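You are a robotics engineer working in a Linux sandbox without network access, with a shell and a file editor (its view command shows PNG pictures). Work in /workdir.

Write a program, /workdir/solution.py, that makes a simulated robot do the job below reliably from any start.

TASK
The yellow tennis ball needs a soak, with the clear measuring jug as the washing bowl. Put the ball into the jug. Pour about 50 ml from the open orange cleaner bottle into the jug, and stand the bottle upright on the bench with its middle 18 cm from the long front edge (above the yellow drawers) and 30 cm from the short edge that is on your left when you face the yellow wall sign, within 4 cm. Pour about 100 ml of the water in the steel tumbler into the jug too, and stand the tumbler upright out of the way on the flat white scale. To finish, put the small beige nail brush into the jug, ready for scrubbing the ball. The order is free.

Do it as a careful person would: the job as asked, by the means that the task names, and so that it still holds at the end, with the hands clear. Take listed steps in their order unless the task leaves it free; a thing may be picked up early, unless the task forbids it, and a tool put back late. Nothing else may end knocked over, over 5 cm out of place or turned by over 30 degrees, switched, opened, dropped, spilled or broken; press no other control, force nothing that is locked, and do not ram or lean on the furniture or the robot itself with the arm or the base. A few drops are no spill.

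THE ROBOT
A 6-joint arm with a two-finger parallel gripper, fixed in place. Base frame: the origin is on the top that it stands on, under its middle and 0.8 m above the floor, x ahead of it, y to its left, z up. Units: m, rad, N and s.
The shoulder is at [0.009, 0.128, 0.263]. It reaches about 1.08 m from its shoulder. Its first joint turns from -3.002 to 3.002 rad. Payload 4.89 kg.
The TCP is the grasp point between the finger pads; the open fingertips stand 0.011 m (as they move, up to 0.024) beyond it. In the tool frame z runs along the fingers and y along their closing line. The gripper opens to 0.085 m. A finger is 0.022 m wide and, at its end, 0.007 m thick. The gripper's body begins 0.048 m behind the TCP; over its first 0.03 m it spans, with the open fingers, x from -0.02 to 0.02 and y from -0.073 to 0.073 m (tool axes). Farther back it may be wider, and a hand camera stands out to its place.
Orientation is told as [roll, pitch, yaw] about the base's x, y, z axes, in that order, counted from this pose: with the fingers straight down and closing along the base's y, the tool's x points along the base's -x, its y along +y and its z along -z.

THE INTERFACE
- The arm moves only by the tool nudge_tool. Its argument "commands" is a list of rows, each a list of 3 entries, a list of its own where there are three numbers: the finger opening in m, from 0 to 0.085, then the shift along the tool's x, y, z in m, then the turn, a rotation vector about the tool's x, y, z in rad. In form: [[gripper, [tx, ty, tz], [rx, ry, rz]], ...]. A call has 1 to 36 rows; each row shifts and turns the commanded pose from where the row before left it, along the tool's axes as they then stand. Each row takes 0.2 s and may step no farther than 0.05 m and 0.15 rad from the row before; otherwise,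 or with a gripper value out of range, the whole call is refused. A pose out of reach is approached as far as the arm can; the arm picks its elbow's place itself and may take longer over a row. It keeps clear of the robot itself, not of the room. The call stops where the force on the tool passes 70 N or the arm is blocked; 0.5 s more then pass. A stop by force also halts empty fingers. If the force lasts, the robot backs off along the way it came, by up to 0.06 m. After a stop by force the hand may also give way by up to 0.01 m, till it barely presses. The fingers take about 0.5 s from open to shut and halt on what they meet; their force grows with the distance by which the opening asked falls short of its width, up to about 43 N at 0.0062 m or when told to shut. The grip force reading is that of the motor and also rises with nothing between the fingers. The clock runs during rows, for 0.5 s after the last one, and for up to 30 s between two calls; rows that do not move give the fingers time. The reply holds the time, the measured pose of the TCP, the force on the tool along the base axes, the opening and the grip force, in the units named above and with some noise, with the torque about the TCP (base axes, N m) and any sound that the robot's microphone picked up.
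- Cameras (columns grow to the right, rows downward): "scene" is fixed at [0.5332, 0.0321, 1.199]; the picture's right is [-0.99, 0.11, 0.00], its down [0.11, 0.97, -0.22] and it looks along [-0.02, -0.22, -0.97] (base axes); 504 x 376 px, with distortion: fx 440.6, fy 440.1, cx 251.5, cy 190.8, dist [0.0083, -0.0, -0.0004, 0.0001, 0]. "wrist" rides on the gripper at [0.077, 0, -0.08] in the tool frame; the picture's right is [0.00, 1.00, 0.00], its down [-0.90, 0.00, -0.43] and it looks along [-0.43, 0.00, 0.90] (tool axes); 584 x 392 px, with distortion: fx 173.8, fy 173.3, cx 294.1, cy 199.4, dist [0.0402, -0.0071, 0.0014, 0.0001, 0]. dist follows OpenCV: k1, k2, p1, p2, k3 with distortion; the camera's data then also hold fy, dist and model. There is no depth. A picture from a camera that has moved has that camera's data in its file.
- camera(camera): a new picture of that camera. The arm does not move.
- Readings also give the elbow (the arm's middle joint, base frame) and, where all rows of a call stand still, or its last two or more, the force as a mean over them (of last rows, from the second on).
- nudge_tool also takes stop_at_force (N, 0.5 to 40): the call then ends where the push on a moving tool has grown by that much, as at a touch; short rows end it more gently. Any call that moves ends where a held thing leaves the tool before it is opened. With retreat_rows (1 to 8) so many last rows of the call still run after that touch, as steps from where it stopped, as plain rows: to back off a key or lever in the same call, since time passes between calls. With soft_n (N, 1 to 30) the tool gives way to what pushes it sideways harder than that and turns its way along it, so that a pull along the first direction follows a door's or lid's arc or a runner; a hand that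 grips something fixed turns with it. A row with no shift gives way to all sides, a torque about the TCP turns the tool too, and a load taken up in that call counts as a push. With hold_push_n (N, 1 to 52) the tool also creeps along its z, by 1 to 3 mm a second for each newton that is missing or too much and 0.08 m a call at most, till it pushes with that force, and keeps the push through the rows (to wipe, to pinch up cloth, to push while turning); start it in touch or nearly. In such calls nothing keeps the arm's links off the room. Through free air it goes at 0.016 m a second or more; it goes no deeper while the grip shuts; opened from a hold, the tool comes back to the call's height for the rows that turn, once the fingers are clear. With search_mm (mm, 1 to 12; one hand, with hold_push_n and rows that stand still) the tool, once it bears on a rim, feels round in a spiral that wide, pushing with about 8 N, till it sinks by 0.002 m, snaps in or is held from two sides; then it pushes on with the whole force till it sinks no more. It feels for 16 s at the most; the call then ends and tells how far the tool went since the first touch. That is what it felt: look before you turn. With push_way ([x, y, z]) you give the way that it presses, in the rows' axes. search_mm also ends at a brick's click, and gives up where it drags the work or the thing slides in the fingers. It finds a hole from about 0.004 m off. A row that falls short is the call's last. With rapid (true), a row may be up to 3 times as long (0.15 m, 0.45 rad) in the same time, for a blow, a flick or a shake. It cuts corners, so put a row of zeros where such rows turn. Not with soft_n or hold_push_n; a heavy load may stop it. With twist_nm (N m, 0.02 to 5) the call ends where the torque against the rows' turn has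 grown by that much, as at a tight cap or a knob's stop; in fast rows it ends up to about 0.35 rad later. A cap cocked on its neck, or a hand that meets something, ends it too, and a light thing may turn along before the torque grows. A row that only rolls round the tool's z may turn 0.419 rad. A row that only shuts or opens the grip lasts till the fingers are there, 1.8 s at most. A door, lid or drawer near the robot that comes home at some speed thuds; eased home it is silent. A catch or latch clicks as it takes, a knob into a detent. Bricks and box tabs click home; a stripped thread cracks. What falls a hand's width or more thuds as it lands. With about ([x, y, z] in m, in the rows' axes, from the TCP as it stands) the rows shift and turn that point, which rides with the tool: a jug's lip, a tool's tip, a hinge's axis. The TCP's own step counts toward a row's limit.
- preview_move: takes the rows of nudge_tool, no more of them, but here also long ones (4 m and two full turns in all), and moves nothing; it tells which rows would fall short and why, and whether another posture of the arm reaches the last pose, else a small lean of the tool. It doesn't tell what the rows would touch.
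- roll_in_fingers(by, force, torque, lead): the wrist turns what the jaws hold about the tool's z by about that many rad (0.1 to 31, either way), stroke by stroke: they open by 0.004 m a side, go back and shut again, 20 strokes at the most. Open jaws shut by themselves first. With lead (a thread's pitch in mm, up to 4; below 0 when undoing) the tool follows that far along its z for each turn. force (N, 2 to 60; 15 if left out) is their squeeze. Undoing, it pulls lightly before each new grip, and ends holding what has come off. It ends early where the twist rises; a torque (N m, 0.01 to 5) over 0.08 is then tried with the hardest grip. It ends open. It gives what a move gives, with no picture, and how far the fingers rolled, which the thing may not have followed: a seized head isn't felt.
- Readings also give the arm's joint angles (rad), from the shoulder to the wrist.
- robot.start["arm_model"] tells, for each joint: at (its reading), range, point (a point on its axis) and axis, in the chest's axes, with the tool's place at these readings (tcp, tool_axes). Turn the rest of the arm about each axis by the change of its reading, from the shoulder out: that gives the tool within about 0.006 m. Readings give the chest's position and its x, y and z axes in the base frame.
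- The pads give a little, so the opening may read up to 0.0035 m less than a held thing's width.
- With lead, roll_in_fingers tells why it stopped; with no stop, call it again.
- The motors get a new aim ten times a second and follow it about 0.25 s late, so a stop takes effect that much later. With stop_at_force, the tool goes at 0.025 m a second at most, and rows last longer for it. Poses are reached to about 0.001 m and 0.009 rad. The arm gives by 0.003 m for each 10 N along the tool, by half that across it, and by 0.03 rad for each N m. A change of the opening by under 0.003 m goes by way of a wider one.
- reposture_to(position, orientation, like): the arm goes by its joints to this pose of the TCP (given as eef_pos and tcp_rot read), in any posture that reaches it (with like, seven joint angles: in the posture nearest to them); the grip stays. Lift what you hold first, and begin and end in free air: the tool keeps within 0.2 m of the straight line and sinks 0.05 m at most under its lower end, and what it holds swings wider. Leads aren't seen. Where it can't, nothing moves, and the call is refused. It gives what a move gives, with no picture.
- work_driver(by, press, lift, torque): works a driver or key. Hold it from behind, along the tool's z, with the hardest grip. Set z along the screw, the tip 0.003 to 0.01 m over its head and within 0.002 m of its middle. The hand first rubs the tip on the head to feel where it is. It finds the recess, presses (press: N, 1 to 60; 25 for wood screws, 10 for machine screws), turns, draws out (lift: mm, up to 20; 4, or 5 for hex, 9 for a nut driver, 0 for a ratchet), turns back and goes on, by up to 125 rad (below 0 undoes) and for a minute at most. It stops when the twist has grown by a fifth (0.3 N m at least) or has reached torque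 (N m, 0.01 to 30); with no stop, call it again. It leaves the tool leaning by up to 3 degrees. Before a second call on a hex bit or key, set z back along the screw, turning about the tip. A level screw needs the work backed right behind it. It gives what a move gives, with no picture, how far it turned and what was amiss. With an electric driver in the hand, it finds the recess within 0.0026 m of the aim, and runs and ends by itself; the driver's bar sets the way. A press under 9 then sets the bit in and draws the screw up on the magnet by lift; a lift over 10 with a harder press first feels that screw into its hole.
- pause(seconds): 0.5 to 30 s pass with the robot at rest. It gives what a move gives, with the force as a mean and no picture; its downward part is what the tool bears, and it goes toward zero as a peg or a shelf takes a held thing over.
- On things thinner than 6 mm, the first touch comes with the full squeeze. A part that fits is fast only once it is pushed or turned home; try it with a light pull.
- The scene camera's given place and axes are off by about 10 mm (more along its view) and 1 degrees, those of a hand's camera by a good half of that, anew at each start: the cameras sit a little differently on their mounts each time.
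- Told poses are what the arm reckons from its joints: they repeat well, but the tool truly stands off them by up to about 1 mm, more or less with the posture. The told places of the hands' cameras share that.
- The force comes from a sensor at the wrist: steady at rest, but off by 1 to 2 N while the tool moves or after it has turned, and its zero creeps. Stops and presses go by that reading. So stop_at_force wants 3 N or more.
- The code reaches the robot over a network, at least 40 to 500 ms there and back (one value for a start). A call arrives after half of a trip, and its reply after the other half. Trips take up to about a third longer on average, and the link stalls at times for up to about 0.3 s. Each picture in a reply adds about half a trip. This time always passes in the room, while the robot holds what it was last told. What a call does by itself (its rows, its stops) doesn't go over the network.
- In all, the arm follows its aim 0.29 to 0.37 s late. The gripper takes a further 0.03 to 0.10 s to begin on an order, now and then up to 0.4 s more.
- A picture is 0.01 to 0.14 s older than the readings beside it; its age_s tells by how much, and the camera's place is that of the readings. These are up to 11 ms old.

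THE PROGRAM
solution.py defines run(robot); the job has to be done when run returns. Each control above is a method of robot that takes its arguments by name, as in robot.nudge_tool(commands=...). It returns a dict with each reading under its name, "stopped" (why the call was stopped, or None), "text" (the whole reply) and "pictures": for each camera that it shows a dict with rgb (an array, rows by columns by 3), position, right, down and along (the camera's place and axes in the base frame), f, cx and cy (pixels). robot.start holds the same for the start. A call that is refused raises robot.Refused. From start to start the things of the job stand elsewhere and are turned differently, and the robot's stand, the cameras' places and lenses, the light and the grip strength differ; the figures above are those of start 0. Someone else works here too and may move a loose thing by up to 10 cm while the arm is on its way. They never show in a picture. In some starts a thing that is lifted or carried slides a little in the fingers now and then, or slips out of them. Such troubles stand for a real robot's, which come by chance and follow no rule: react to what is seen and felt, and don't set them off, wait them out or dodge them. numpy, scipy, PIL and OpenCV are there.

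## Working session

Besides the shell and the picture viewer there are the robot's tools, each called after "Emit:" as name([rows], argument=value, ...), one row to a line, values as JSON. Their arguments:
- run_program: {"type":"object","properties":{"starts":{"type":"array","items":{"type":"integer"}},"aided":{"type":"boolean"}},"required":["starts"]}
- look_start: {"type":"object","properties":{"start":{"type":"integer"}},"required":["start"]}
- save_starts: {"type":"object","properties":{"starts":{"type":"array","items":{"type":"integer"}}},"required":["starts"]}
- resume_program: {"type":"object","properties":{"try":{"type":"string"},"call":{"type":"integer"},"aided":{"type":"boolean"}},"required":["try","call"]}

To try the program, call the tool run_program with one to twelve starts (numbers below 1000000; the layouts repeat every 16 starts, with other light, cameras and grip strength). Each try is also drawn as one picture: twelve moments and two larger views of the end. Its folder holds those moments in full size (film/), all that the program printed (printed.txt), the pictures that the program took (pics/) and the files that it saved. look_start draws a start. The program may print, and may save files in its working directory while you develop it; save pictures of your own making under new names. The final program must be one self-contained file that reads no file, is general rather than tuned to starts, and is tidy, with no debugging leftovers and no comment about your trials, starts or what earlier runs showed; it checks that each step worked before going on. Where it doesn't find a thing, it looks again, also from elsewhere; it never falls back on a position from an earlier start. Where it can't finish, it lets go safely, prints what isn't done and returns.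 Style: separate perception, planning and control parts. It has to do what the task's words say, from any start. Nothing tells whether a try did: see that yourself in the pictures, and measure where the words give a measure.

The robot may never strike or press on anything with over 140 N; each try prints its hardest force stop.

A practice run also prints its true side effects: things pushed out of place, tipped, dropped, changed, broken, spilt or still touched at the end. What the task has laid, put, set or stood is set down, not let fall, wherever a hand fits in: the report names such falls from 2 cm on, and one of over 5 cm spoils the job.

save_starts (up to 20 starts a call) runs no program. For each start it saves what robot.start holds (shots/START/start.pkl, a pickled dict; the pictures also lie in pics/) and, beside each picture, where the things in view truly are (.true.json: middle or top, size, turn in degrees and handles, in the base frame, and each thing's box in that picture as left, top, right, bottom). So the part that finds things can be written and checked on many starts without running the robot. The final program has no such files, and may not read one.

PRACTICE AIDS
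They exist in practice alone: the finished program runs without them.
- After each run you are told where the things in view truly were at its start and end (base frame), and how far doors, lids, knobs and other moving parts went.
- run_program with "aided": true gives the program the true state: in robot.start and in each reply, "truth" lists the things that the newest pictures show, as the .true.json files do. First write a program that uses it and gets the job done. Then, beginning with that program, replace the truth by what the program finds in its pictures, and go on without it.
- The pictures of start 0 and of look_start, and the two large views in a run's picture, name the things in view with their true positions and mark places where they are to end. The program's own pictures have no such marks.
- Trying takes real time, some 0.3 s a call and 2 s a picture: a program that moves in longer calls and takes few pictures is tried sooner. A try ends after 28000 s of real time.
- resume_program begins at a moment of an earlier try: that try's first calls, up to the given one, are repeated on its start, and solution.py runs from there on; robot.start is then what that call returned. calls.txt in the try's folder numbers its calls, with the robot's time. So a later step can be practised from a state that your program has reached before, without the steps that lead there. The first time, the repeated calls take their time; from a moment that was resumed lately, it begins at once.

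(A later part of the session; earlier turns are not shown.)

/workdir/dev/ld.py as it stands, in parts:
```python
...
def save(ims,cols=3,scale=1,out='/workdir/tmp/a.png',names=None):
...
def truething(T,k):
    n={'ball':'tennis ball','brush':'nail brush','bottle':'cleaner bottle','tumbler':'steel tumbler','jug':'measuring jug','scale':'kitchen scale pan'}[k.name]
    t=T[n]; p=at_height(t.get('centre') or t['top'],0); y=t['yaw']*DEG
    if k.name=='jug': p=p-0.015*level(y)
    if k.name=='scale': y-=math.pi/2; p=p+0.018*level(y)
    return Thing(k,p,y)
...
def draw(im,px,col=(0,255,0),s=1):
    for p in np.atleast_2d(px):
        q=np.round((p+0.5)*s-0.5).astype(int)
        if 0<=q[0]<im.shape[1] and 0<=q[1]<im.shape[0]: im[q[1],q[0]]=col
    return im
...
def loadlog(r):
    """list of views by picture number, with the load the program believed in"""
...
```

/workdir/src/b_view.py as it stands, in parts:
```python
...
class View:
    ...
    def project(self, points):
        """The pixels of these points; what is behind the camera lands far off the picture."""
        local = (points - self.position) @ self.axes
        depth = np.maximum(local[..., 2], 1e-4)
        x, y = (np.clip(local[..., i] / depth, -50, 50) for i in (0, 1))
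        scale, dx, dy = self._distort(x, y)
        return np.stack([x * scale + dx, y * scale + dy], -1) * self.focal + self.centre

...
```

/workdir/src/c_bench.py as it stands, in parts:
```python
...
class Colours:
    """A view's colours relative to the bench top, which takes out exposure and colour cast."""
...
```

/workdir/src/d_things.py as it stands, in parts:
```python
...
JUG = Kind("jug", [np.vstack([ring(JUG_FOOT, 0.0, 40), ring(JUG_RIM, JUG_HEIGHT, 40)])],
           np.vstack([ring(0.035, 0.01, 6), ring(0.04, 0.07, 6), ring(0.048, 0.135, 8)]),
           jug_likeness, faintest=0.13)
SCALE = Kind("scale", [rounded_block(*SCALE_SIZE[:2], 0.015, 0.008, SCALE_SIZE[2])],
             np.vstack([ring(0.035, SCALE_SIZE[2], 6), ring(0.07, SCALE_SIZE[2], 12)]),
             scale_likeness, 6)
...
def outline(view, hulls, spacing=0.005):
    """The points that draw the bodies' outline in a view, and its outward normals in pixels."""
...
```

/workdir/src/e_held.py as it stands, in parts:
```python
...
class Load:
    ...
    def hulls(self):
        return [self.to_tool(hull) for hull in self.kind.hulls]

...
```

```bash
cd /workdir && cat src/c_bench.py src/d_things.py
```

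```text
# ======================================================================================
# Perception: the bench and the camera's mount
# ======================================================================================

BENCH_LENGTH, BENCH_DEPTH = 1.40, 0.76


@dataclass(frozen=True)
class Bench:
    """The top, told from its front left corner as seen by someone who faces the wall sign."""
    corner: np.ndarray
    front: np.ndarray  # level, from the wall toward the front edge

    @property
    def left(self):
        return np.cross(self.front, UP)

    def point(self, from_left, from_front):
        return self.corner - from_left * self.left - from_front * self.front

    def from_left(self, points):
        return (self.corner - points) @ self.left

    def from_front(self, points):
        return (self.corner - points) @ self.front

    def holds(self, points, margin=0.0):
        along, across = self.from_left(points), self.from_front(points)
        return ((along > margin) & (along < BENCH_LENGTH - margin)
                & (across > margin) & (across < BENCH_DEPTH - margin))

    def cells(self, step):
        along, across, _ = np.moveaxis(grid((0, 0), (BENCH_LENGTH, BENCH_DEPTH), step), -1, 0)
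        return self.point(along[..., None], across[..., None])


def grey_level(view, points):
    """The log brightness at these points, and whether they show something grey."""
    rgb = view.sample(view.rgb, points) + 2
    brightness = rgb.mean(-1)
    return np.log(brightness), view.sees(points) & (np.ptp(rgb, axis=-1) < 0.4 * brightness)


def find_front_edge(views):
    """The longest straight drop from the light top to the dark floor: its normal and offset.

    This is the free long edge, above the drawers; the other one lies at the wall with the sign.
    """
    step = 0.005
    cells = grid((-1.3, -1.3), (1.5, 1.3), step)
    points, headings = [], []
    for view in views:
        light, grey = grey_level(view, cells)
        slope = np.dstack([ndimage.gaussian_filter(light, 2, order=o) for o in ((1, 0), (0, 1))])
        steepness = np.linalg.norm(slope, axis=-1)
        edge = grey & (steepness > 0.06)
        outward = np.pad(-slope[edge] / steepness[edge, None], ((0, 0), (0, 1)))
        (inside, grey_in), (near, grey_near), (far, grey_far) = (
            grey_level(view, cells[edge] + way * outward) for way in (-0.02, 0.02, 0.07))
        drops = np.stack([inside - near, inside - far])
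        keep = grey_in & grey_near & grey_far & ((drops > 0.42) & (drops < 1.15)).all(0)
        weight = steepness[edge][keep]
        points.append(np.column_stack([cells[edge][keep], weight]))
        headings.append(np.arctan2(outward[keep, 1], outward[keep, 0]))
    points, headings = np.vstack(points), np.concatenate(headings)
    best = (0.0, 0.0, 0.0)
    for heading in np.arange(0, 360, 0.25) * DEG:
        chosen = points[np.abs(wrap(headings - heading)) < 10 * DEG]
        votes, bounds = np.histogram(chosen[:, :3] @ level(heading), 400, (0, 0.8),
                                     weights=chosen[:, 3])
        votes = ndimage.gaussian_filter1d(votes, 3)
        best = max(best, (votes.max(), heading, bounds[votes.argmax()] + 0.001))
    if best[0] < 1.0:
        raise Failure("the bench's front edge is not in sight")
    return level(best[1]), best[2]


def find_bench(views, front, offset):
    """Refines a rough front edge and finds the short edge on the left."""
    front, offset = find_front_edge([v for v in views if v.position @ front < offset - 0.08])
    left = np.cross(front, UP)
    along, across, _ = np.moveaxis(grid((0, 0.02), (BENCH_LENGTH + 0.1, 0.66), 0.003), -1, 0)
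    cells = along[..., None] * left + (offset - across[..., None]) * front
    drops, counts = np.zeros(along.shape), np.zeros(along.shape)
    for view in views:
        (inside, grey_in), (outside, grey_out) = (
            grey_level(view, cells + way * left) for way in (-0.008, 0.008))
        drops += grey_in * grey_out * np.clip(inside - outside, -0.3, 0.3)
        counts += grey_in * grey_out
    profile = ndimage.gaussian_filter1d((drops / np.maximum(counts, 2)).mean(1), 2)
    if profile.max() < 0.08:
        raise Failure("the bench's left edge is not in sight")
    return Bench(along[profile.argmax(), 0] * left + offset * front, front)


class Colours:
    """A view's colours relative to the bench top, which takes out exposure and colour cast."""

    def __init__(self, view, bench):
        self.view = view
        self.over_bench = bench.holds(view.on_plane(view.all_pixels()), 0.008)
        brightness = view.rgb.mean(-1)
        grey = view.clear & self.over_bench & (np.ptp(view.rgb, axis=-1) < 0.3 * brightness)
        grey &= brightness > 0.5 * np.percentile(brightness[view.clear], 90)
        if grey.sum() > 1500:
            usual = np.percentile(brightness[grey], 65)
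            view.camera.bench_colour = np.median(
                view.rgb[grey & (np.abs(brightness - usual) < 0.1 * usual)], axis=0)
        self.rgb = view.rgb / view.camera.bench_colour
        self.hue, self.saturation, self.value = cv2.split(
            cv2.cvtColor(self.rgb, cv2.COLOR_RGB2HSV))
        red, green, blue = cv2.split(np.log(cv2.GaussianBlur(self.rgb, (0, 0), 1) + 0.02))
        self.green_tint = green - (red + blue) / 2

    def bare_bench(self):
        return self.over_bench & (self.saturation < 0.12) & (np.abs(self.value - 0.97) < 0.35)


def bench_marks(view, cells):
    """Stains and scratches on the bare top, as a picture in the bench plane."""
    light, grey = grey_level(view, cells)
    if not grey.any():
        return np.zeros_like(light), grey
    smooth = cv2.GaussianBlur(light, (0, 0), 3)
    rough = cv2.GaussianBlur(np.abs(light - smooth), (0, 0), 1.5) > 0.07
    bare = grey & ~rough & (np.abs(smooth - np.percentile(light[grey], 60)) < 0.35)
    bare = ndimage.binary_erosion(bare, iterations=4)
    return np.clip(cv2.GaussianBlur(light, (0, 0), 0.8) - smooth, -0.04, 0.04) * bare, bare


def peak_of(scores):
    """The place of the highest score to a part of a cell, or None if it lies on the border."""
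    i, j = np.unravel_index(scores.argmax(), scores.shape)
    if not (0 < i < scores.shape[0] - 1 and 0 < j < scores.shape[1] - 1):
        return None
    lines = scores[i - 1:i + 2, j], scores[i, j - 1:j + 2]
    return np.array([i, j]) + [(a - c) / (2 * (a - 2 * b + c) - 1e-9) for a, b, c in lines]


def match_marks(views, bench, search, step=0.0025, size=28):
    """Pixel pairs that show the same spot of the top, as {(view, view): [pixels, pixels]}."""
    cells = bench.cells(step)
    marks = [bench_marks(view, cells) for view in views]
    directions = -step * np.array([bench.left, bench.front])
    matches = {}
    for i in range(search, cells.shape[0] - size - search, 18):
        for j in range(search, cells.shape[1] - size - search, 18):
            patch = np.s_[i:i + size, j:j + size]
            wider = np.s_[i - search:i + size + search, j - search:j + size + search]
            seen = [k for k, (_, bare) in enumerate(marks) if bare[patch].mean() > 0.7]
            spot = cells[i + size // 2, j + size // 2]
            for a, b in zip(seen, seen[1:] + seen[:1]):
                scores = cv2.matchTemplate(marks[b][0][wider], marks[a][0][patch],
                                           cv2.TM_CCOEFF_NORMED)
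                peak = peak_of(scores)
                if a != b and peak is not None and scores.max() > 0.45:
                    other = spot + (peak - search) @ directions
                    matches.setdefault((a, b), []).append(
                        [views[a].project(spot), views[b].project(other)])
    return {pair: np.array(pixels).swapaxes(0, 1) for pair, pixels in matches.items()}


def calibrate_mount(camera, views, bench):
    """Finds the mount error at which all views agree on the marks of the top."""
    spread = np.array([0.005] * 3 + [0.012] * 3)

    def misfit(error):
        for view in views:
            view.place(error)
        gaps = [views[a].on_plane(first) - views[b].on_plane(second)
                for (a, b), (first, second) in matches.items()]
        return np.concatenate([np.vstack(gaps)[:, :2].ravel(), 0.0005 * error / spread])

    for search, tolerances in ((12, (0.006, 0.002)), (4, (0.001,))):
        matches = match_marks(views, bench, search)
        if sum(pixels.shape[1] for pixels in matches.values()) < 30:
            raise Failure("too few marks on the bench to calibrate the hand's camera")
        for tolerance in tolerances:
            fit = optimize.least_squares(misfit, camera.mount_error, loss="cauchy",
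                                         f_scale=tolerance, x_scale=spread)
            camera.mount_error = fit.x
        for view in views:
            view.update()


# ======================================================================================
# Perception: the things of the job
# ======================================================================================

BALL_RADIUS = 0.033
BRUSH_SIZE = (0.095, 0.036, 0.034)
SCALE_SIZE = (0.22, 0.17, 0.018)
SCALE_PAN = np.array([-0.015, 0.0, SCALE_SIZE[2]])  # the middle of the part that weighs
BOTTLE_HEIGHT, BOTTLE_MOUTH, BOTTLE_LIP = 0.233, 0.0165, 0.248
TUMBLER_HEIGHT, TUMBLER_FOOT, TUMBLER_RIM = 0.106, 0.026, 0.0348
JUG_HEIGHT, JUG_FOOT, JUG_RIM = 0.145, 0.048, 0.06
JUG_HANDLE = np.array([[0.072, 0, 0.128], [0.084, 0, 0.126], [0.094, 0, 0.116], [0.096, 0, 0.1],
                       [0.095, 0, 0.085], [0.094, 0, 0.07], [0.092, 0, 0.055], [0.09, 0, 0.04]])
TALLEST_CLUTTER = 0.3


def ramp(values, low, high):
    """0 up to low and 1 from high on; falling where high is the smaller one."""
    return np.clip((values - low) / (high - low), 0, 1)


def band(values, low, high, soft):
    return ramp(values, low - soft, low) * ramp(values, high + soft, high)


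def rounded_block(length, width, corner, bottom, top):
    circle = ring(corner, 0.0, 16)
    outline = circle + np.sign(circle.round(9)) * [length / 2 - corner, width / 2 - corner, 0]
    return np.vstack([outline + bottom * UP, outline + top * UP])


def ball_likeness(c):
    return band(c.hue, 58, 72, 5) * ramp(c.saturation, 0.2, 0.75) * ramp(c.value, 0.3, 0.5), True


def brush_likeness(c):
    tone = band(c.hue, 29, 36, 4) * ramp(c.saturation, 0.12, 0.42) * ramp(c.saturation, 0.7, 0.55)
    return tone * ramp(c.value, 0.4, 0.8), True


def bottle_likeness(c):
    return ramp(c.hue, 34, 29) * ramp(c.saturation, 0.25, 0.8) * ramp(c.value, 0.06, 0.12), True


def tumbler_likeness(c):
    olive = ramp(c.green_tint, 0.005, 0.025) * ramp(c.saturation * c.value, 0.2, 0.12)
    return olive * ramp(c.value, 0.85, 0.55), c.over_bench


def jug_likeness(c):
    bare = ndimage.binary_erosion(c.bare_bench(), iterations=2)
    return np.clip(c.green_tint / 0.013, -0.5, 1.5), bare


def scale_likeness(c):
    white = ramp(c.value, 1.0, 1.3) * ramp(c.saturation, 0.25, 0.15)
    return ndimage.grey_closing(white, 15), True


def cleaner_likeness(c):
    return band(c.hue, 195, 245, 10) * ramp(c.saturation, 0.1, 0.25), True


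@dataclass(frozen=True, eq=False)
class Kind:
    """What a thing looks like. Its own axes stand on the bench, with x along its length."""
    name: str
    hulls: list  # convex bodies that make up the outline
    core: np.ndarray  # points that are inside it however it is turned
    likeness: object  # Colours -> (how much each pixel looks like it, where that can be told)
    turns: int = 0  # the turns to start a search from; none for a round thing
    faintest: float = 0.25  # the least match that it gives in a single picture


BALL = Kind("ball", [np.vstack([ring(BALL_RADIUS * math.sin(a), BALL_RADIUS * (1 - math.cos(a)), 32)
                                for a in np.linspace(0.1, math.pi - 0.1, 16)])],
            ring(0.02, BALL_RADIUS, 6), ball_likeness)
BRUSH = Kind("brush", [rounded_block(*BRUSH_SIZE[:2], 0.012, 0.014, BRUSH_SIZE[2] - 0.001)],
             ring(0.012, 0.028, 6), brush_likeness, 6)
BOTTLE = Kind("bottle",
              [np.vstack([ring(a, z, 32, b) for z, a, b in (
                  (0.003, 0.047, 0.029), (0.02, 0.05, 0.031), (0.15, 0.05, 0.031),
                  (0.18, 0.038, 0.026), (0.21, 0.018, 0.017))]),
               np.vstack([ring(BOTTLE_MOUTH, 0.2), ring(BOTTLE_MOUTH, BOTTLE_HEIGHT)])],
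              np.vstack([ring(0.012, z, 3) for z in (0.02, 0.14, 0.17, 0.2, 0.22)]),
              bottle_likeness, 4)
TUMBLER = Kind("tumbler",
               [np.vstack([ring(TUMBLER_FOOT, 0.0, 32), ring(TUMBLER_RIM, TUMBLER_HEIGHT, 32)])],
               np.vstack([ring(0.018, 0.015, 4), ring(0.022, 0.05, 4), ring(0.026, 0.1, 6)]),
               tumbler_likeness)
JUG = Kind("jug", [np.vstack([ring(JUG_FOOT, 0.0, 40), ring(JUG_RIM, JUG_HEIGHT, 40)])],
           np.vstack([ring(0.035, 0.01, 6), ring(0.04, 0.07, 6), ring(0.048, 0.135, 8)]),
           jug_likeness, faintest=0.13)
SCALE = Kind("scale", [rounded_block(*SCALE_SIZE[:2], 0.015, 0.008, SCALE_SIZE[2])],
             np.vstack([ring(0.035, SCALE_SIZE[2], 6), ring(0.07, SCALE_SIZE[2], 12)]),
             scale_likeness, 6)


@dataclass(frozen=True)
class Thing:
    """A thing where it stands.

    The match is the contrast along its outline, or None where too little of that is in sight.
    """
    kind: Kind
    foot: np.ndarray
    yaw: float = 0.0
    match: float = None

    def to_base(self, own_points):
        return self.foot + own_points @ turn(self.yaw * UP).T

    def to_own(self, points):
        return (points - self.foot) @ turn(self.yaw * UP)

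    def hulls(self):
        return [self.to_base(hull) for hull in self.kind.hulls]


def outline(view, hulls, spacing=0.005):
    """The points that draw the bodies' outline in a view, and its outward normals in pixels."""
    polygons, points, normals = [], [], []
    for hull in hulls:
        pixels = view.project(hull).astype(np.float32)
        order = cv2.convexHull(pixels, returnPoints=False)[:, 0]
        corners = hull[np.append(order, order[0])]
        way = np.append(0, np.cumsum(np.linalg.norm(np.diff(corners, axis=0), axis=1)))
        stations = np.arange(0, way[-1], spacing)
        line = np.column_stack([np.interp(stations, way, corners[:, i]) for i in range(3)])
        tangent = view.project(np.roll(line, -1, 0)) - view.project(np.roll(line, 1, 0))
        tangent /= np.linalg.norm(tangent, axis=1, keepdims=True) + 1e-9
        polygons.append(pixels[order])
        points.append(line)
        normals.append(tangent[:, ::-1] * [1, -1])
    points, normals = np.vstack(points), np.vstack(normals)
    if len(hulls) > 1:
        outside = [all(cv2.pointPolygonTest(p, tuple(pixel), False) < 0 for p in polygons)
                   for pixel in view.project(points) + 1.5 * normals]
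        points, normals = points[outside], normals[outside]
    return points, normals


class Finder:
    """Finds one kind of thing in a set of views by fitting its outline to them."""

    def __init__(self, kind, colours):
        self.kind = kind
        self.views = [c.view for c in colours]
        self.images = []
        for c in colours:
            likeness, known = kind.likeness(c)
            self.images.append(np.dstack([likeness, known & c.view.clear]).astype(np.float32))

    def search(self, cells, count=4):
        """The best match among the spots where the colours of all views agree most."""
        votes = np.zeros(cells.shape[:2])
        weights = np.zeros(cells.shape[:2])
        for view, image in zip(self.views, self.images):
            likeness, known = np.moveaxis(view.sample(image, cells[:, :, None] + self.kind.core),
                                          -1, 0)
            votes += (np.minimum(likeness, 1) * known).mean(-1)
            weights += known.mean(-1)
        votes = ndimage.gaussian_filter(votes / (weights + 0.15 * len(self.views)), 0.8)
        peaks = np.argwhere(votes == ndimage.maximum_filter(votes, 7))
        peaks = sorted(map(tuple, peaks), key=lambda peak: -votes[peak])[:count]
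        found = []
        for peak in (p for p in peaks if votes[p] >= 0.5 * votes[peaks[0]]):
            yaws = np.arange(max(self.kind.turns, 1)) * math.pi / max(self.kind.turns, 1)
            reach = max(0.024, 0.5 * self.kind.hulls[0][:, 0].max())
            rough = [self.fit(Thing(self.kind, cells[peak], yaw), reach) for yaw in yaws]
            found.append(self.refine(max(rough, key=lambda thing: thing.match or 0)))
        return max(found, key=lambda thing: thing.match or 0)

    def refine(self, thing):
        for reach in (0.016, 0.008, 0.004):
            thing = self.fit(thing, reach)
        return thing

    def fit(self, thing, reach):
        """Moves a thing by about this reach at most, to where its outline has most contrast."""
        half, side = 12, 4
        offsets = np.arange(-half - side, half + side + 1) * reach / half
        kernel = np.concatenate([-np.ones(side), [0], np.ones(side)]) / side
        contrasts, slopes, counted = [], [], 0.0
        for view, image in zip(self.views, self.images):
            if view.depth(np.vstack(thing.hulls())).min() < 0.01:
                continue
            points, normals = outline(view, thing.hulls())
            pixels = view.project(points)
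            scale = np.maximum(view.focal[0] / view.depth(points), 2.0 * half / side / reach)
            across = (offsets * scale[:, None])[..., None] * normals[:, None]
            likeness, known = np.moveaxis(sample_pixels(image, pixels[:, None] + across), -1, 0)
            usable = ndimage.minimum_filter1d(known, len(kernel))[:, side:-side] > 0.99
            contrasts.append(ndimage.convolve1d(likeness, kernel)[:, side:-side] * usable)
            counted += usable[:, half].sum()
            moves = [[1, 0, 0], [0, 1, 0]]
            if self.kind.turns:
                moves.append(np.cross(UP, points - thing.foot) / 0.05)
            slopes.append(np.column_stack([
                ((view.project(points + 1e-4 * np.array(move)) - pixels) * normals).sum(1)
                for move in moves]) * (half / 1e-4 / scale[:, None]))
        if counted < 20:
            return replace(thing, match=None)
        contrasts, slopes = np.vstack(contrasts), np.vstack(slopes)
        rows = np.arange(len(slopes))

        def mismatch(move):
            return -ndimage.map_coordinates(contrasts, [rows, half + slopes @ move], order=1).sum()

        count = slopes.shape[1]
        simplex = np.vstack([np.zeros(count), 0.4 * np.eye(count)]) - 0.1
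        best = optimize.minimize(mismatch, np.zeros(count), method="Nelder-Mead", options={
            "initial_simplex": simplex, "xatol": 0.01, "fatol": 1.0})
        x, y, spin = np.append(best.x, 0)[:3] * reach
        return Thing(self.kind, thing.foot + [x, y, 0], thing.yaw + spin / 0.05,
                     -best.fun / (counted + 10))


def handle_heading(jug, colours):
    """Which way the jug's handle points: where its tint shows outside the body's outline."""
    headings = np.arange(0, 360, 5) * DEG
    points = np.array([jug.foot + level(h) * JUG_HANDLE[:, :1] + UP * JUG_HANDLE[:, 2:]
                       for h in headings])
    votes, weights = np.zeros(len(headings)), np.zeros(len(headings))
    for c in colours:
        likeness, known = jug_likeness(c)
        known = (known & c.view.clear).astype(np.uint8)
        body = cv2.convexHull(c.view.project(jug.hulls()[0]).round().astype(np.int32))
        cv2.fillConvexPoly(known, body, 0)
        seen = c.view.sample(ndimage.minimum_filter(known, 3), points)
        votes += (c.view.sample(likeness, points) * seen).sum(1)
        weights += seen.sum(1)
    return headings[np.argmax(votes / (weights + 10))]


def display_heading(scale, colours):
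    """Which way the scale's display points: toward its darker end."""
    patch = grid((0.07, -0.04), (0.1, 0.04), 0.005).reshape(-1, 3) + SCALE_SIZE[2] * UP

    def whiteness(yaw):
        points = replace(scale, yaw=yaw).to_base(patch)
        values = np.concatenate([c.view.sample(c.value, points)[c.view.sees(points)]
                                 for c in colours])
        return values.sum() / (len(values) + 1)
    return min(scale.yaw, scale.yaw + math.pi, key=whiteness)


def find_thing(kind, colours, cells):
    """The best match for a kind of thing that stands on one of these cells."""
    thing = Finder(kind, colours).search(cells)
    if kind is JUG:
        return replace(thing, yaw=handle_heading(thing, colours))
    if kind is SCALE:
        return replace(thing, yaw=display_heading(thing, colours))
    return thing


def area_in_jug(jug, colours, likeness, z):
    """The area that looks like something through the jug's mouth, taken at a height."""
    view = colours.view
    step = 0.002
    points = jug.foot + grid((-JUG_RIM, -JUG_RIM), (JUG_RIM, JUG_RIM), step) + z * UP
    inside = np.linalg.norm((points - jug.foot)[..., :2], axis=-1) < JUG_RIM - 0.006
    return (view.sample(likeness(colours)[0] * view.clear, points[inside]) > 0.4).sum() * step ** 2


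def carve(views, backdrops, cells, step):
    """The height on each cell up to which the views do not look past whatever stands there."""
    heights = np.zeros(cells.shape[:2])
    standing = np.ones(cells.shape[:2], bool)
    for z in np.arange(step / 2, TALLEST_CLUTTER, step):
        points = cells[standing] + z * UP
        past = sum(view.sample(backdrop, points) for view, backdrop in zip(views, backdrops))
        standing[standing] = past < np.maximum(1.5, 0.22 * sum(v.sees(points) for v in views))
        heights[standing] = z + step / 2
        if not standing.any():
            break
    return heights


def clutter_heights(colours, bench, step):
    """A height map of all that stands on the bench.

    Outlines alone put a tent over a flat thing. Such a thing is known by hiding none of the
    bench around it, and then counts as a low backdrop.
    """
    cells = bench.cells(step)
    views = [c.view for c in colours]
    plain = [c.view.clear & (c.saturation < 0.2) & (c.value > 0.42) for c in colours]
    plain = [ndimage.minimum_filter(ndimage.binary_opening(p, iterations=3), 2) for p in plain]
    in_sight = np.array([view.sees(cells) for view in views])
    bare = np.array([view.sample(p, cells) > 0.5 for view, p in zip(views, plain)])
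    hidden = (in_sight & ~bare).sum(0) / np.maximum(in_sight.sum(0), 1)
    patches, count = ndimage.label(hidden > 0.7)
    flat = np.zeros(hidden.shape, bool)
    for patch in (patches == label for label in range(1, count + 1)):
        way = ndimage.distance_transform_edt(~patch) * step
        if patch.sum() * step ** 2 > 0.02 and hidden[(way > 0.01) & (way < 0.02)].mean() < 0.15:
            flat |= way < 0.01
    for view, backdrop in zip(views, plain):
        spots = view.on_plane(view.all_pixels())
        index = np.dstack([bench.from_front(spots), bench.from_left(spots)]) / step
        backdrop |= view.clear & (sample_pixels(flat, index) > 0.5)
    heights = carve(views, [p.astype(np.float32) for p in plain], cells, step)
    return np.maximum(ndimage.grey_opening(heights, 2), 0.025 * flat)
```

```bash
cd /workdir && cat dev/ld.py dev/ed.py dev/t_g7.py dev/t_g8.py dev/disp.py; ls dev; ls -d */ ; ls runs 2>/dev/null | tail -20
```

```text
import sys,pickle,glob,json,time
from PIL import Image
for _f in sorted(glob.glob('/workdir/src/[a-y]_*.py')): exec(compile(open(_f).read(),_f,'exec'))
def rpy(r): return Rotation.from_euler('xyz',r).as_matrix()@np.diag([-1.,1,-1])
def mkview(pic,cam,rd=None):
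    if rd is None:
        A=np.column_stack([pic['right'],pic['down'],pic['along']]); u,_,vt=np.linalg.svd(A); A=u@vt
        s,c=0.4297,0.903; M=np.array([[0,-c,-s],[1,0,0],[0,-s,c]]); R=A@M.T
        return View(pic,cam,np.array(pic['position'])-R@np.array([0.077,0,-0.08]),R,0.085)
    return View(pic,cam,np.array(rd['eef_pos']),rpy(rd['tcp_rot']),rd['gripper_width'])
def load(run,cam=None):
    cam=cam or Camera(); V={}; T={}
    for tag,c,r in pickle.load(open(f'/workdir/runs/{run}/log.pkl','rb')):
        for t in r.get('truth') or []: T.setdefault(t['name'],t)
        if c=='wrist':
            v=mkview(r['pictures'][c],cam,r.get('reading')); v.truth={t['name']:t for t in r.get('truth') or []}; v.reading=r.get('reading'); v.tag=tag
            k=tag
            while k in V: k+="'"
            V[k]=v
    return V,T,cam
def save(ims,cols=3,scale=1,out='/workdir/tmp/a.png',names=None):
    L=[]
    for k,i in enumerate(ims):
        i=np.clip(i,0,255).astype(np.uint8)
        if i.ndim==2: i=np.dstack([i]*3)
        if scale!=1: i=cv2.resize(i,None,fx=scale,fy=scale,interpolation=cv2.INTER_AREA if scale<1 else cv2.INTER_CUBIC)
        i=np.ascontiguousarray(i)
        if names: cv2.putText(i,str(names[k]),(4,14),0,0.5,(255,255,0))
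        L.append(i)
    h=max(i.shape[0] for i in L); w=max(i.shape[1] for i in L)
    W=np.zeros((h*(-(-len(L)//cols)),w*cols,3),np.uint8)
    for k,i in enumerate(L): W[(k//cols)*h:(k//cols)*h+i.shape[0],(k%cols)*w:(k%cols)*w+i.shape[1]]=i
    Image.fromarray(W).save(out)
SURV=[f'013_start{i}' for i in range(12)]+[f'014_start{i}' for i in (13,14,15)]
def benchframe(T):
    b=T['cleaning bench top']; yaw=(b['yaw']-90)*DEG; return at_height(b['top'],0),level(yaw),level(yaw+math.pi/2)
def loadcal(r):
    V,T,cam=load(r); C=pickle.load(open('/workdir/tmp/cal.pkl','rb'))[r]; cam.mount_error=C[0]; b=Bench(C[1],C[2])
    for v in V.values(): v.update()
    return V,T,b
def truething(T,k):
    n={'ball':'tennis ball','brush':'nail brush','bottle':'cleaner bottle','tumbler':'steel tumbler','jug':'measuring jug','scale':'kitchen scale pan'}[k.name]
    t=T[n]; p=at_height(t.get('centre') or t['top'],0); y=t['yaw']*DEG
    if k.name=='jug': p=p-0.015*level(y)
    if k.name=='scale': y-=math.pi/2; p=p+0.018*level(y)
    return Thing(k,p,y)
def loadrun(r):
    cam=Camera(); C=pickle.load(open(f'/workdir/runs/{r}/cal.pkl','rb')); cam.mount_error=C[0]
    V,T,_=load(r,cam); return V,T,Bench(C[1],C[2])
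def draw(im,px,col=(0,255,0),s=1):
    for p in np.atleast_2d(px):
        q=np.round((p+0.5)*s-0.5).astype(int)
        if 0<=q[0]<im.shape[1] and 0<=q[1]<im.shape[0]: im[q[1],q[0]]=col
    return im
def big(im,s): return cv2.resize(np.asarray(im,np.float32),None,fx=s,fy=s,interpolation=cv2.INTER_CUBIC)
KN={k.name:k for k in KINDS}
def loadlog(r):
    """list of views by picture number, with the load the program believed in"""
    cam=Camera(); C=pickle.load(open(f'/workdir/runs/{r}/cal.pkl','rb')); cam.mount_error=C[0]; V=[]
    for tag,c,x in pickle.load(open(f'/workdir/runs/{r}/log.pkl','rb')):
        v=mkview(x['pictures'][c],cam,x['reading']); v.truth={t['name']:t for t in x.get('truth') or []}; v.reading=x['reading']; v.tag=tag
        v.load=x.get('load') and Load(KN[x['load'][0]],*x['load'][1:])
        if v.load: v.clear&=v.uncovered(v.load.hulls(),10)
        V.append(v)
    return V,Bench(C[1],C[2])
def trueload(v,kind):
    n={'bottle':'cleaner bottle','tumbler':'steel tumbler','ball':'tennis ball','brush':'nail brush'}[kind.name]; t=v.truth.get(n)
    return t and {k:t[k] for k in ('centre','tilt','yaw')}
def sub(f,a,b):
    f='/workdir/'+f; s=open(f).read(); assert s.count(a)>=1,(f,a); open(f,'w').write(s.replace(a,b,1))
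def between(f,a,b,new):
    f='/workdir/'+f; s=open(f).read(); i=s.index(a); j=s.index(b,i) if b else len(s); open(f,'w').write(s[:i]+new+s[j:])
exec(open('/workdir/dev/ld.py').read())
L0=Load.taken(Thing(BOTTLE,np.array([0,0,0.])),Pose(np.array([0,0,.148]),0,58*DEG))
W={'018_start0':[386,360,322,263],'018_start10':[386,339,293,236],'018_start3':[386,373,360,316]}
D=[]
def add(n,w,v,L):
    if 79<L.tilt(v.hand_axes)/DEG<87.5:
        D.append((n,w,L.foot,L.axes,dict(v.__dict__,camera=None,clear=None,load=None,truth=None,rgb=v.rgb.astype(np.uint8))))
for run,w in W.items():
    V,T,b=loadrun(run); L=L0
    for c in range(3):
        for ab,ts in (('a',(80,84,86)),('b',(86,84,80))):
            for t in ts:
                v=V[f'c{c}{ab}{t}']; L,x=bottle_in_hand(v,L)
                if ab+str(t)!='b86': add(run[4:]+f' c{c}{ab}',w[c+(ab=='b')],v,L)
for r in (0,2,3,7):
    V,T,b=loadrun('015_start%d'%r); L=L0
    for k in ('60','70','78','82','85','87'):
        v=V['bottle'+k]; L,x=bottle_in_hand(v,L); add('015_%d a'%r,386,v,L)
for r in ['019_start2','019_start5','019_start13']+['022_start%d'%i for i in (13,8,12,3,10,15,6)]:
    V,b=loadlog(r); L=None; n=0; was=False
    for v in V:
        if not(v.load and v.load.kind is BOTTLE): L=None; continue
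        M,x=bottle_in_hand(v,L or L0); L=M or L or L0; t=L.tilt(v.hand_axes)/DEG
        if t>87.5: n+=not was; was=True; continue
        if not was: add(r+' %d'%n,386 if n==0 else 0,v,L)
        was=False
pickle.dump(D,open('/workdir/tmp/tong.pkl','wb')); print(len(D))
exec(open('/workdir/dev/ld.py').read())
def data():
    for n,w,f,a,d in pickle.load(open('/workdir/tmp/tong.pkl','rb')):
        v=View.__new__(View); v.__dict__=d; v.rgb=v.rgb.astype(np.float32); yield n,w,Load(BOTTLE,f,a),v
def contour(v,L):
    r,g,b=cv2.split(cv2.GaussianBlur(big(v.rgb,2),(0,0),1.6)); m=np.zeros(r.shape,np.uint8)
    cv2.fillConvexPoly(m,((v.project(v.from_tool(L.to_tool(ring(BOTTLE_MOUTH-.001,BOTTLE_HEIGHT,60))))+.5)*2).astype(np.int32),1)
    blue=((b>r)&(m>0)).astype(np.uint8); blue=ndimage.binary_opening(blue,iterations=2).astype(np.uint8)
    cs,_=cv2.findContours(blue,cv2.RETR_EXTERNAL,cv2.CHAIN_APPROX_NONE)
    if not cs: return None
    c=max(cs,key=len)[:,0]; inner=ndimage.binary_erosion(m,iterations=4); c=c[inner[c[:,1],c[:,0]]]
    return (c+.5)/2-.5
if __name__=='__main__':
    im=np.zeros((700,1400,3),np.uint8)
    for n,w,L,v in data():
        if not w: continue
        c=contour(v,L)
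        if c is None or len(c)<20: continue
        t=L.tilt(v.hand_axes)/DEG; p=t-84; o=(28+(323-19.3*p-w)/(17.4-.3*p))/1000; tip=np.array([o,0,.2473-o/.541])
        z=v.from_tool(L.to_tool(tip))[2]; P=((v.on_plane(c,z)-v.hand_position)@v.hand_axes-L.foot)@L.axes
        a=.541*(.2473-P[:,2]); col=(255,80,80) if L.upright_lean<55*DEG else (80,255,80)
        draw(im,np.column_stack([350+P[:,1]*1e4,(0.225-P[:,2])*7e3]),col)
        b=np.abs(P[:,1])/np.sqrt(np.clip(1-(P[:,0]/np.minimum(a,.049))**2,1e-3,1)); k=np.abs(P[:,1])>.008
        draw(im,np.column_stack([750+b*1.5e4,(0.225-P[:,2])*7e3])[k],col)
    for b in (0,.01,.02,.03,.04): im[:,int(750+b*1.5e4)]=90
    for z in np.arange(.13,.225,.01): im[int((.225-z)*7e3)]=np.maximum(im[int((.225-z)*7e3)],60); cv2.putText(im,'%.2f'%z,(0,int((.225-z)*7e3)),0,.4,(255,255,0))
    save([im],1)
exec(open('/workdir/dev/ld.py').read())
# rectified scale displays: the last picture that shows it, and all pictures tagged 'weigh'
ims=[];names=[]
for r in sys.argv[1:]:
    V,b=loadlog(r); C=pickle.load(open(f'/workdir/runs/{r}/cal.pkl','rb'))
    if len(C)>3: sc=Thing(SCALE,*C[3])
    else: sc=truething([v.truth for v in V if 'kitchen scale pan' in v.truth][-1],SCALE)
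    y,x=np.meshgrid(np.arange(-.05,.05,.0007),np.arange(.065,.11,.0007)); P=sc.to_base(np.dstack([x,y,0*x+.018]))
    ok=[k for k,v in enumerate(V) if v.sees(P).mean()>.97 and v.depth(P).mean()<.55 and v.position[2]>.2]
    for k in [k for k in ok if V[k].tag=='weigh']+ok[-1:]:
        im=V[k].sample(V[k].rgb,P); ims.append(np.pad(im*200/np.percentile(im,90),((18,0),(0,4),(0,0)))); names.append('%s %s'%(r.replace('_start','/'),'bot' if V[k].tag=='weigh' else k))
save(ims,8,names=names)
base.py
cam.py
ctl0.py
disp.py
e1.py
e2.py
e3.py
e4.py
e5.py
e6.py
e7.py
e8.py
e9.py
ed.py
kin.py
ld.py
mont.py
plot.py
s0.py
s1.py
sheet.py
t_dbg.py
t_dbg2.py
t_dbg3.py
t_edge.py
t_g3.py
t_g4.py
t_g5.py
t_g6.py
t_g7.py
t_g8.py
t_gauge.py
t_gauge2.py
t_map.py
t_mouth.py
t_plan.py
t_self.py
t_tum.py
t_tum2.py
wrap.py
x1.py
x2.py
x3.py
x4.py
dev/
pics/
runs/
shots/
src/
start0/
tmp/
017_start0
018_start0
018_start10
018_start3
018_start5
019_start13
019_start2
019_start5
019_start8
020_start8
021_start0
022_start1
022_start10
022_start12
022_start13
022_start15
022_start3
022_start6
022_start8
023_start1
```

```bash
cd /workdir && grep -n -B4 -A3 "does not show where" runs/022_start3/notes.txt runs/022_start6/notes.txt | cut -c1-170; ls runs/022_start3; grep -h "width\|cpu" runs/022_start*/notes.txt | awk '{printf "%s %s %s | ", $4,$5,$6} /cpu/{print ""}'
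```

```text
runs/022_start3/notes.txt-61-242.2 c132 #53 track lean 34.6 tilt 34.4 [-2.5 -0.1 76. ] 65.1 
runs/022_start3/notes.txt-62-244.5 c134 #54 track lean 34.9 tilt 30.4 [-2.2 -0.  76. ] 62.4 
runs/022_start3/notes.txt-63-249.1 c135 #54 PRINT Poured about 92 ml of water.
runs/022_start3/notes.txt-64-256.1 c139 #56 watch scale [1.6 0. ] 0.109 0.216
runs/022_start3/notes.txt:65:256.1 c139 #56 PRINT Trying again, since the scale does not show where it was.
runs/022_start3/notes.txt-66-267.4 c146 #60 found scale [ 399.4 -499.7] 90.1 0.771 3
runs/022_start3/notes.txt-67-270.4 c149 #62 watch scale [ 0.  -0.2] -0.078 0.763
runs/022_start3/notes.txt-68-270.4 c149 #62 set_down [260.   34.9   0. ] [0. 0. 0.] z 94
--
runs/022_start6/notes.txt-67-283.4 c139 #57 watch ball [0.1 0. ] 0 0.656
runs/022_start6/notes.txt-68-288.2 c141 #57 width 0.0533 7.7
runs/022_start6/notes.txt-69-298.9 c145 #58 watch jug [-1.3  0.1] 0 0.326
runs/022_start6/notes.txt-70-302.1 c147 #59 watch jug [ -4.7 -10.9] 0 0.162
runs/022_start6/notes.txt:71:302.1 c147 #59 PRINT Trying again, since the jug does not show where it was.
runs/022_start6/notes.txt-72-332.6 c160 #65 found jug [770.1 -51.5] 90 0.399 5
runs/022_start6/notes.txt-73-336.8 c162 #66 watch jug [0.5 0.4] 0 0.304
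runs/022_start6/notes.txt-74-340.0 c164 #67 watch jug [1.7 2.7] 0 0.233
cal.pkl
calls.txt
film
film.png
log.pkl
notes.txt
pics
printed.txt
solution.py
cpu 1.29  | 
width 0.0612 24.2 | width 0.0676 22.2 | width 0.0532 7 | width 0.0356 25 | cpu 17.1  | 
width 0.0615 42.7 | cpu 28.4  | 
width 0.0612 36.8 | width 0.0668 34.8 | width 0.0532 7.2 | width 0.0356 36.3 | cpu 17.5  | 
width 0.0616 24.6 | width 0.0616 25 | width 0.0664 23 | width 0.0532 7.3 | width 0.0376 24.6 | cpu 31.7  | 
width 0.0612 40.6 | width 0.0664 38.7 | width 0.0532 7 | width 0.0388 40.9 | cpu 18.3  | 
width 0.0614 39.8 | width 0.0655 38.9 | width 0.0533 7.7 | width 0.0355 39.8 | cpu 20.3  | 
width 0.0612 38.7 | width 0.0673 35.9 | width 0.0531 7.4 | width 0.0377 38.7 | cpu 16.2  | 
```

```bash
cd /workdir && cut -c1-150 runs/022_start15/notes.txt | sed -n 7,120p
```

```text
 41.8 c23 #11 grasp bottle [236.3  58.    0. ] [  1.7   2.5 148. ]
 51.9 c25 #12 watch bottle [-0.6 -1.1] -2.33 0.439
 54.6 c27 #13 watch bottle [0.3 0.4] 0.566 0.431
 57.1 c29 #14 watch bottle [2.3 3.9] -1.61 0.365
 60.1 c31 #15 watch bottle [1.1 1.8] -1.85 0.253
 64.7 c33 #15 width 0.0616 24.6
 71.8 c36 #16 track lean 57.9 tilt 0.8 [ -4.5   1.4 147.6] None 
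 84.1 c41 #17 track lean 54.5 tilt 46.2 [ -4.9   1.5 147.2] None 
 84.1 c41 #17 watch jug [ 0.5 -1.4] 0 0.348
 87.1 c43 #18 track lean 47.9 tilt 55.5 [ -4.3   1.  147.4] None 
 93.7 c44 #18 PRINT Trying again, since the bottle has sagged in the fingers.
 93.7 c44 #18 set_down [300.   47.9   0. ] [0. 0. 0.] z 147
101.8 c48 #19 track lean 48.4 tilt 0.4 [ -1.3   1.2 151.7] None 
105.4 c50 #20 track lean 48.7 tilt 0.9 [ -0.4   0.9 155.5] None 
110.9 c52 #20 touch stopped in row 13: the force on the tool changed by as much as was ask [559.7 -74.6 157.8] [-0.3  0.3 -2.8]
117.4 c54 #20 grasp bottle [300.  58.   0.] [ -1.5   2.6 148. ]
119.2 c56 #21 watch bottle [ 2.  -5.3] 8.22 0.509
121.9 c58 #22 watch bottle [ 1.1 -2.5] 7.65 0.463
124.5 c60 #23 watch bottle [ 0.4 -0.7] 6.92 0.432
127.5 c62 #24 watch bottle [ 0.3 -1.7] -12 0.333
132.1 c64 #24 width 0.0616 25
139.2 c67 #25 track lean 58.4 tilt 0.6 [ -1.6   1.  146.8] None 
151.3 c72 #26 track lean 54.4 tilt 45.5 [ -2.9   1.5 146.7] None 
151.3 c72 #26 watch jug [-1.1 -1. ] 0 0.3
154.5 c74 #27 track lean 51.1 tilt 59.0 [ -3.    1.2 146.8] None 
154.5 c74 #27 watch jug [0. 0.] 0 None
157.7 c76 #28 track lean 50.9 tilt 75.7 [ -3.5   1.5 146.6] None 
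159.8 c78 #29 track lean 51.0 tilt 82.1 [ -3.7   1.3 146.3] 369 
161.6 c80 #30 track lean 50.9 tilt 83.8 [ -3.7   1.4 146.2] 366 
163.4 c82 #31 track lean 50.8 tilt 86.0 [ -3.7   1.4 146.3] 363 
170.0 c86 #32 track lean 51.3 tilt 96.9 [ -2.9   1.1 146. ] None 
172.9 c88 #33 track lean 51.0 tilt 96.7 [ -3.3   1.2 146. ] None 
175.5 c90 #34 track lean 51.1 tilt 96.7 [ -3.1   1.3 146. ] None 
178.4 c92 #35 track lean 51.2 tilt 96.8 [ -3.    1.2 146. ] None 
178.4 c92 #35 ran 300 aim 96.09 got 96.81
181.5 c94 #36 track lean 50.9 tilt 83.5 [ -3.5   1.1 146.3] 400 
183.2 c96 #37 track lean 50.9 tilt 82.6 [ -3.5   1.3 146.1] 329 
184.9 c98 #38 track lean 50.9 tilt 80.9 [ -3.7   1.3 146.2] 332 
192.1 c102 #39 track lean 51.1 tilt 97.6 [ -3.2   1.4 146.3] None 
195.0 c104 #40 track lean 51.2 tilt 97.7 [ -3.1   1.5 146.3] None 
197.9 c106 #41 track lean 51.1 tilt 97.6 [ -3.3   1.4 146.3] None 
200.9 c108 #42 track lean 51.0 tilt 97.6 [ -3.3   1.4 146.3] None 
200.9 c108 #42 ran 300 aim 97.29 got 97.57
204.2 c110 #43 track lean 50.9 tilt 83.9 [ -3.6   1.3 146.5] 370 
205.9 c112 #44 track lean 50.8 tilt 82.3 [ -3.4   1.3 146.4] 316 
207.7 c114 #45 track lean 50.7 tilt 81.0 [ -3.4   1.2 146.5] 321 
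217.7 c116 #45 PRINT Poured about 48 ml of cleaner.
217.7 c116 #45 set_down [300.   50.7   0. ] [0. 0. 0.] z 147
224.6 c120 #46 track lean 50.8 tilt 0.3 [ -1.8   1.2 147.8] None 
228.1 c122 #47 track lean 50.6 tilt 0.4 [ -1.9   1.1 147.5] None 
233.9 c124 #47 touch stopped in row 15: the force on the tool changed by as much as was ask [925.7 -41.2 149. ] [ 0.6  1.2 -2.8]
243.1 c129 #49 watch bottle [ 0.9 -0.8] 3.35 0.392
246.1 c132 #51 watch jug [ 0.5 -1.3] 0 0.455
246.1 c132 #51 area cleaner_likeness 59.9
246.1 c132 #51 grasp tumbler [290.  35.   0.] [ 0.  0. 77.]
249.4 c134 #52 watch tumbler [0.3 1.5] 0 0.404
251.9 c136 #53 watch tumbler [0.1 0.7] 0 0.545
254.4 c138 #54 watch tumbler [0.6 0.5] 0 0.51
257.5 c140 #55 watch tumbler [-0.1  1. ] 0 0.41
262.7 c142 #55 width 0.0664 23
270.4 c145 #56 track lean 35.0 tilt 0.3 [-0.  0. 77.] None 
279.8 c150 #57 track lean 35.0 tilt 4.1 [ 4.   0.4 75.1] None 
279.8 c150 #57 watch jug [-3.1  3.5] 0 0.24
282.2 c152 #58 track lean 35.0 tilt 9.9 [ 4.   0.4 75.1] None LOST
282.2 c152 #58 watch jug [-0.9  5.1] 0 0.147
284.7 c153 #58 PRINT Trying again, since the water does not show in the tumbler.
284.7 c153 #58 set_down [290.  35.   0.] [0. 0. 0.] z 75.1
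292.2 c157 #59 track lean 35.0 tilt 0.3 [ 4.   0.4 75.1] None LOST
295.9 c159 #60 track lean 35.0 tilt 0.3 [ 4.   0.4 75.1] None LOST
299.7 c161 #60 touch stopped in row 2: the force on the tool changed by as much as was aske [436.3 -67.5  95.5] [-0.6  0.5 -2.2]
301.0 c162 #60 touch stopped in row 4: the force on the tool changed by as much as was aske [436.9 -68.5  95.4] [ 0.4  0.5 -2.6]
302.3 c163 #60 touch stopped in row 4: the force on the tool changed by as much as was aske [436.8 -68.2  95.2] [ 0.  -0.9 -2.3]
302.3 c163 #60 PRINT Trying again, since the tumbler was not felt to stand.
309.9 c166 #61 track lean 35.0 tilt 0.0 [ 4.   0.4 75.1] None LOST
317.4 c170 #62 track lean 35.0 tilt 3.6 [ 4.   0.4 75.1] None LOST
317.4 c170 #62 watch jug [0. 0.] 0 None
319.6 c172 #63 track lean 35.0 tilt 10.3 [ 4.   0.4 75.1] None LOST
319.6 c172 #63 watch jug [ 2.4 -1.3] 0 0.152
322.2 c173 #63 PRINT Trying again, since the water does not show in the tumbler.
322.2 c173 #63 set_down [270.  35.   0.] [0. 0. 0.] z 75.1
329.6 c177 #64 track lean 35.0 tilt 0.2 [ 4.   0.4 75.1] None LOST
333.4 c179 #65 track lean 35.0 tilt 0.5 [ 4.   0.4 75.1] None LOST
336.6 c181 #65 touch stopped in row 2: the force on the tool changed by as much as was aske [435.4 -68.1  95.2] [-0.6  0.8 -2.7]
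338.0 c182 #65 touch stopped in row 4: the force on the tool changed by as much as was aske [435.5 -68.2  94.5] [-0.1 -1.2 -2.4]
339.4 c183 #65 touch stopped in row 4: the force on the tool changed by as much as was aske [435.3 -67.8  94.4] [-0.1 -0.2 -1.6]
339.4 c183 #65 PRINT Trying again, since the tumbler was not felt to stand.
347.0 c186 #66 track lean 35.0 tilt 0.1 [ 4.   0.4 75.1] None LOST
354.8 c190 #67 track lean 35.0 tilt 4.1 [ 4.   0.4 75.1] None LOST
354.8 c190 #67 watch jug [0. 0.] 0 None
356.9 c192 #68 track lean 35.0 tilt 10.1 [ 4.   0.4 75.1] None LOST
356.9 c192 #68 watch jug [-5.2  1.2] 0 0.151
359.5 c193 #68 PRINT Trying again, since the water does not show in the tumbler.
359.5 c193 #68 set_down [250.  35.   0.] [0. 0. 0.] z 75.1
367.2 c197 #69 track lean 35.0 tilt 0.3 [ 4.   0.4 75.1] None LOST
371.0 c199 #70 track lean 35.0 tilt 0.3 [ 4.   0.4 75.1] None LOST
374.3 c201 #70 touch stopped in row 3: the force on the tool changed by as much as was aske [434.  -68.3  93.7] [-0.4 -0.3 -2. ]
375.6 c202 #70 touch stopped in row 4: the force on the tool changed by as much as was aske [434.  -68.4  93.6] [ 0.4  0.  -2.8]
376.8 c203 #70 touch stopped in row 3: the force on the tool changed by as much as was aske [433.9 -68.6  93.8] [ 0.7  0.  -2.3]
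376.8 c203 #70 PRINT Trying again, since the tumbler was not felt to stand.
384.3 c206 #71 track lean 35.0 tilt 0.3 [ 4.   0.4 75.1] None LOST
392.1 c210 #72 track lean 35.0 tilt 3.7 [ 4.   0.4 75.1] None LOST
392.1 c210 #72 watch jug [0. 0.] 0 None
394.3 c212 #73 track lean 35.0 tilt 10.2 [ 4.   0.4 75.1] None LOST
394.3 c212 #73 watch jug [-2.4 -0.6] 0 0.122
396.9 c213 #73 PRINT Trying again, since the jug does not show where it was.
422.9 c226 #79 found jug [717.8 -39.6] 90 0.394 5
422.9 c227 #80 track lean 35.0 tilt 23.0 [ 4.   0.4 75.1] None LOST
430.2 c231 #81 track lean 35.0 tilt 4.0 [ 4.   0.4 75.1] None LOST
430.2 c231 #81 watch jug [0. 0.] 0 None
432.4 c233 #82 track lean 35.0 tilt 10.2 [ 4.   0.4 75.1] None LOST
432.4 c233 #82 watch jug [0. 0.] 0 None
435.0 c234 #82 PRINT Trying again, since the water does not show in the tumbler.
443.0 c238 #84 watch scale [1.2 0.2] 0.0309 0.385
443.0 c238 #84 set_down [260.  35.   0.] [0. 0. 0.] z 93.1
```

```bash
cd /workdir && cat > dev/t_fa.py <<'E'
exec(open('/workdir/dev/ld.py').read())
ims=[]
for r,ks,kind in (('022_start3',(55,56),SCALE),('022_start6',(58,59),JUG)):
    V,b=loadlog(r); T={}
    for v in V[:12]:
        for n,t in v.truth.items(): T.setdefault(n,t)
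    th=truething(T,kind)
    for k in ks:
        v=V[k]; c=Colours(v,b); l,kn=kind.likeness(c); im=v.rgb.copy()
        im[~v.clear]*=.5
        draw(im,v.project(outline(v,th.hulls())[0]))
        ims+=[im,np.clip(l,0,1)*200*(kn&v.clear)+40*(kn&v.clear)]
save(ims,4,scale=.7)
E
python3 dev/t_fa.py
```

```text
(no output)
```

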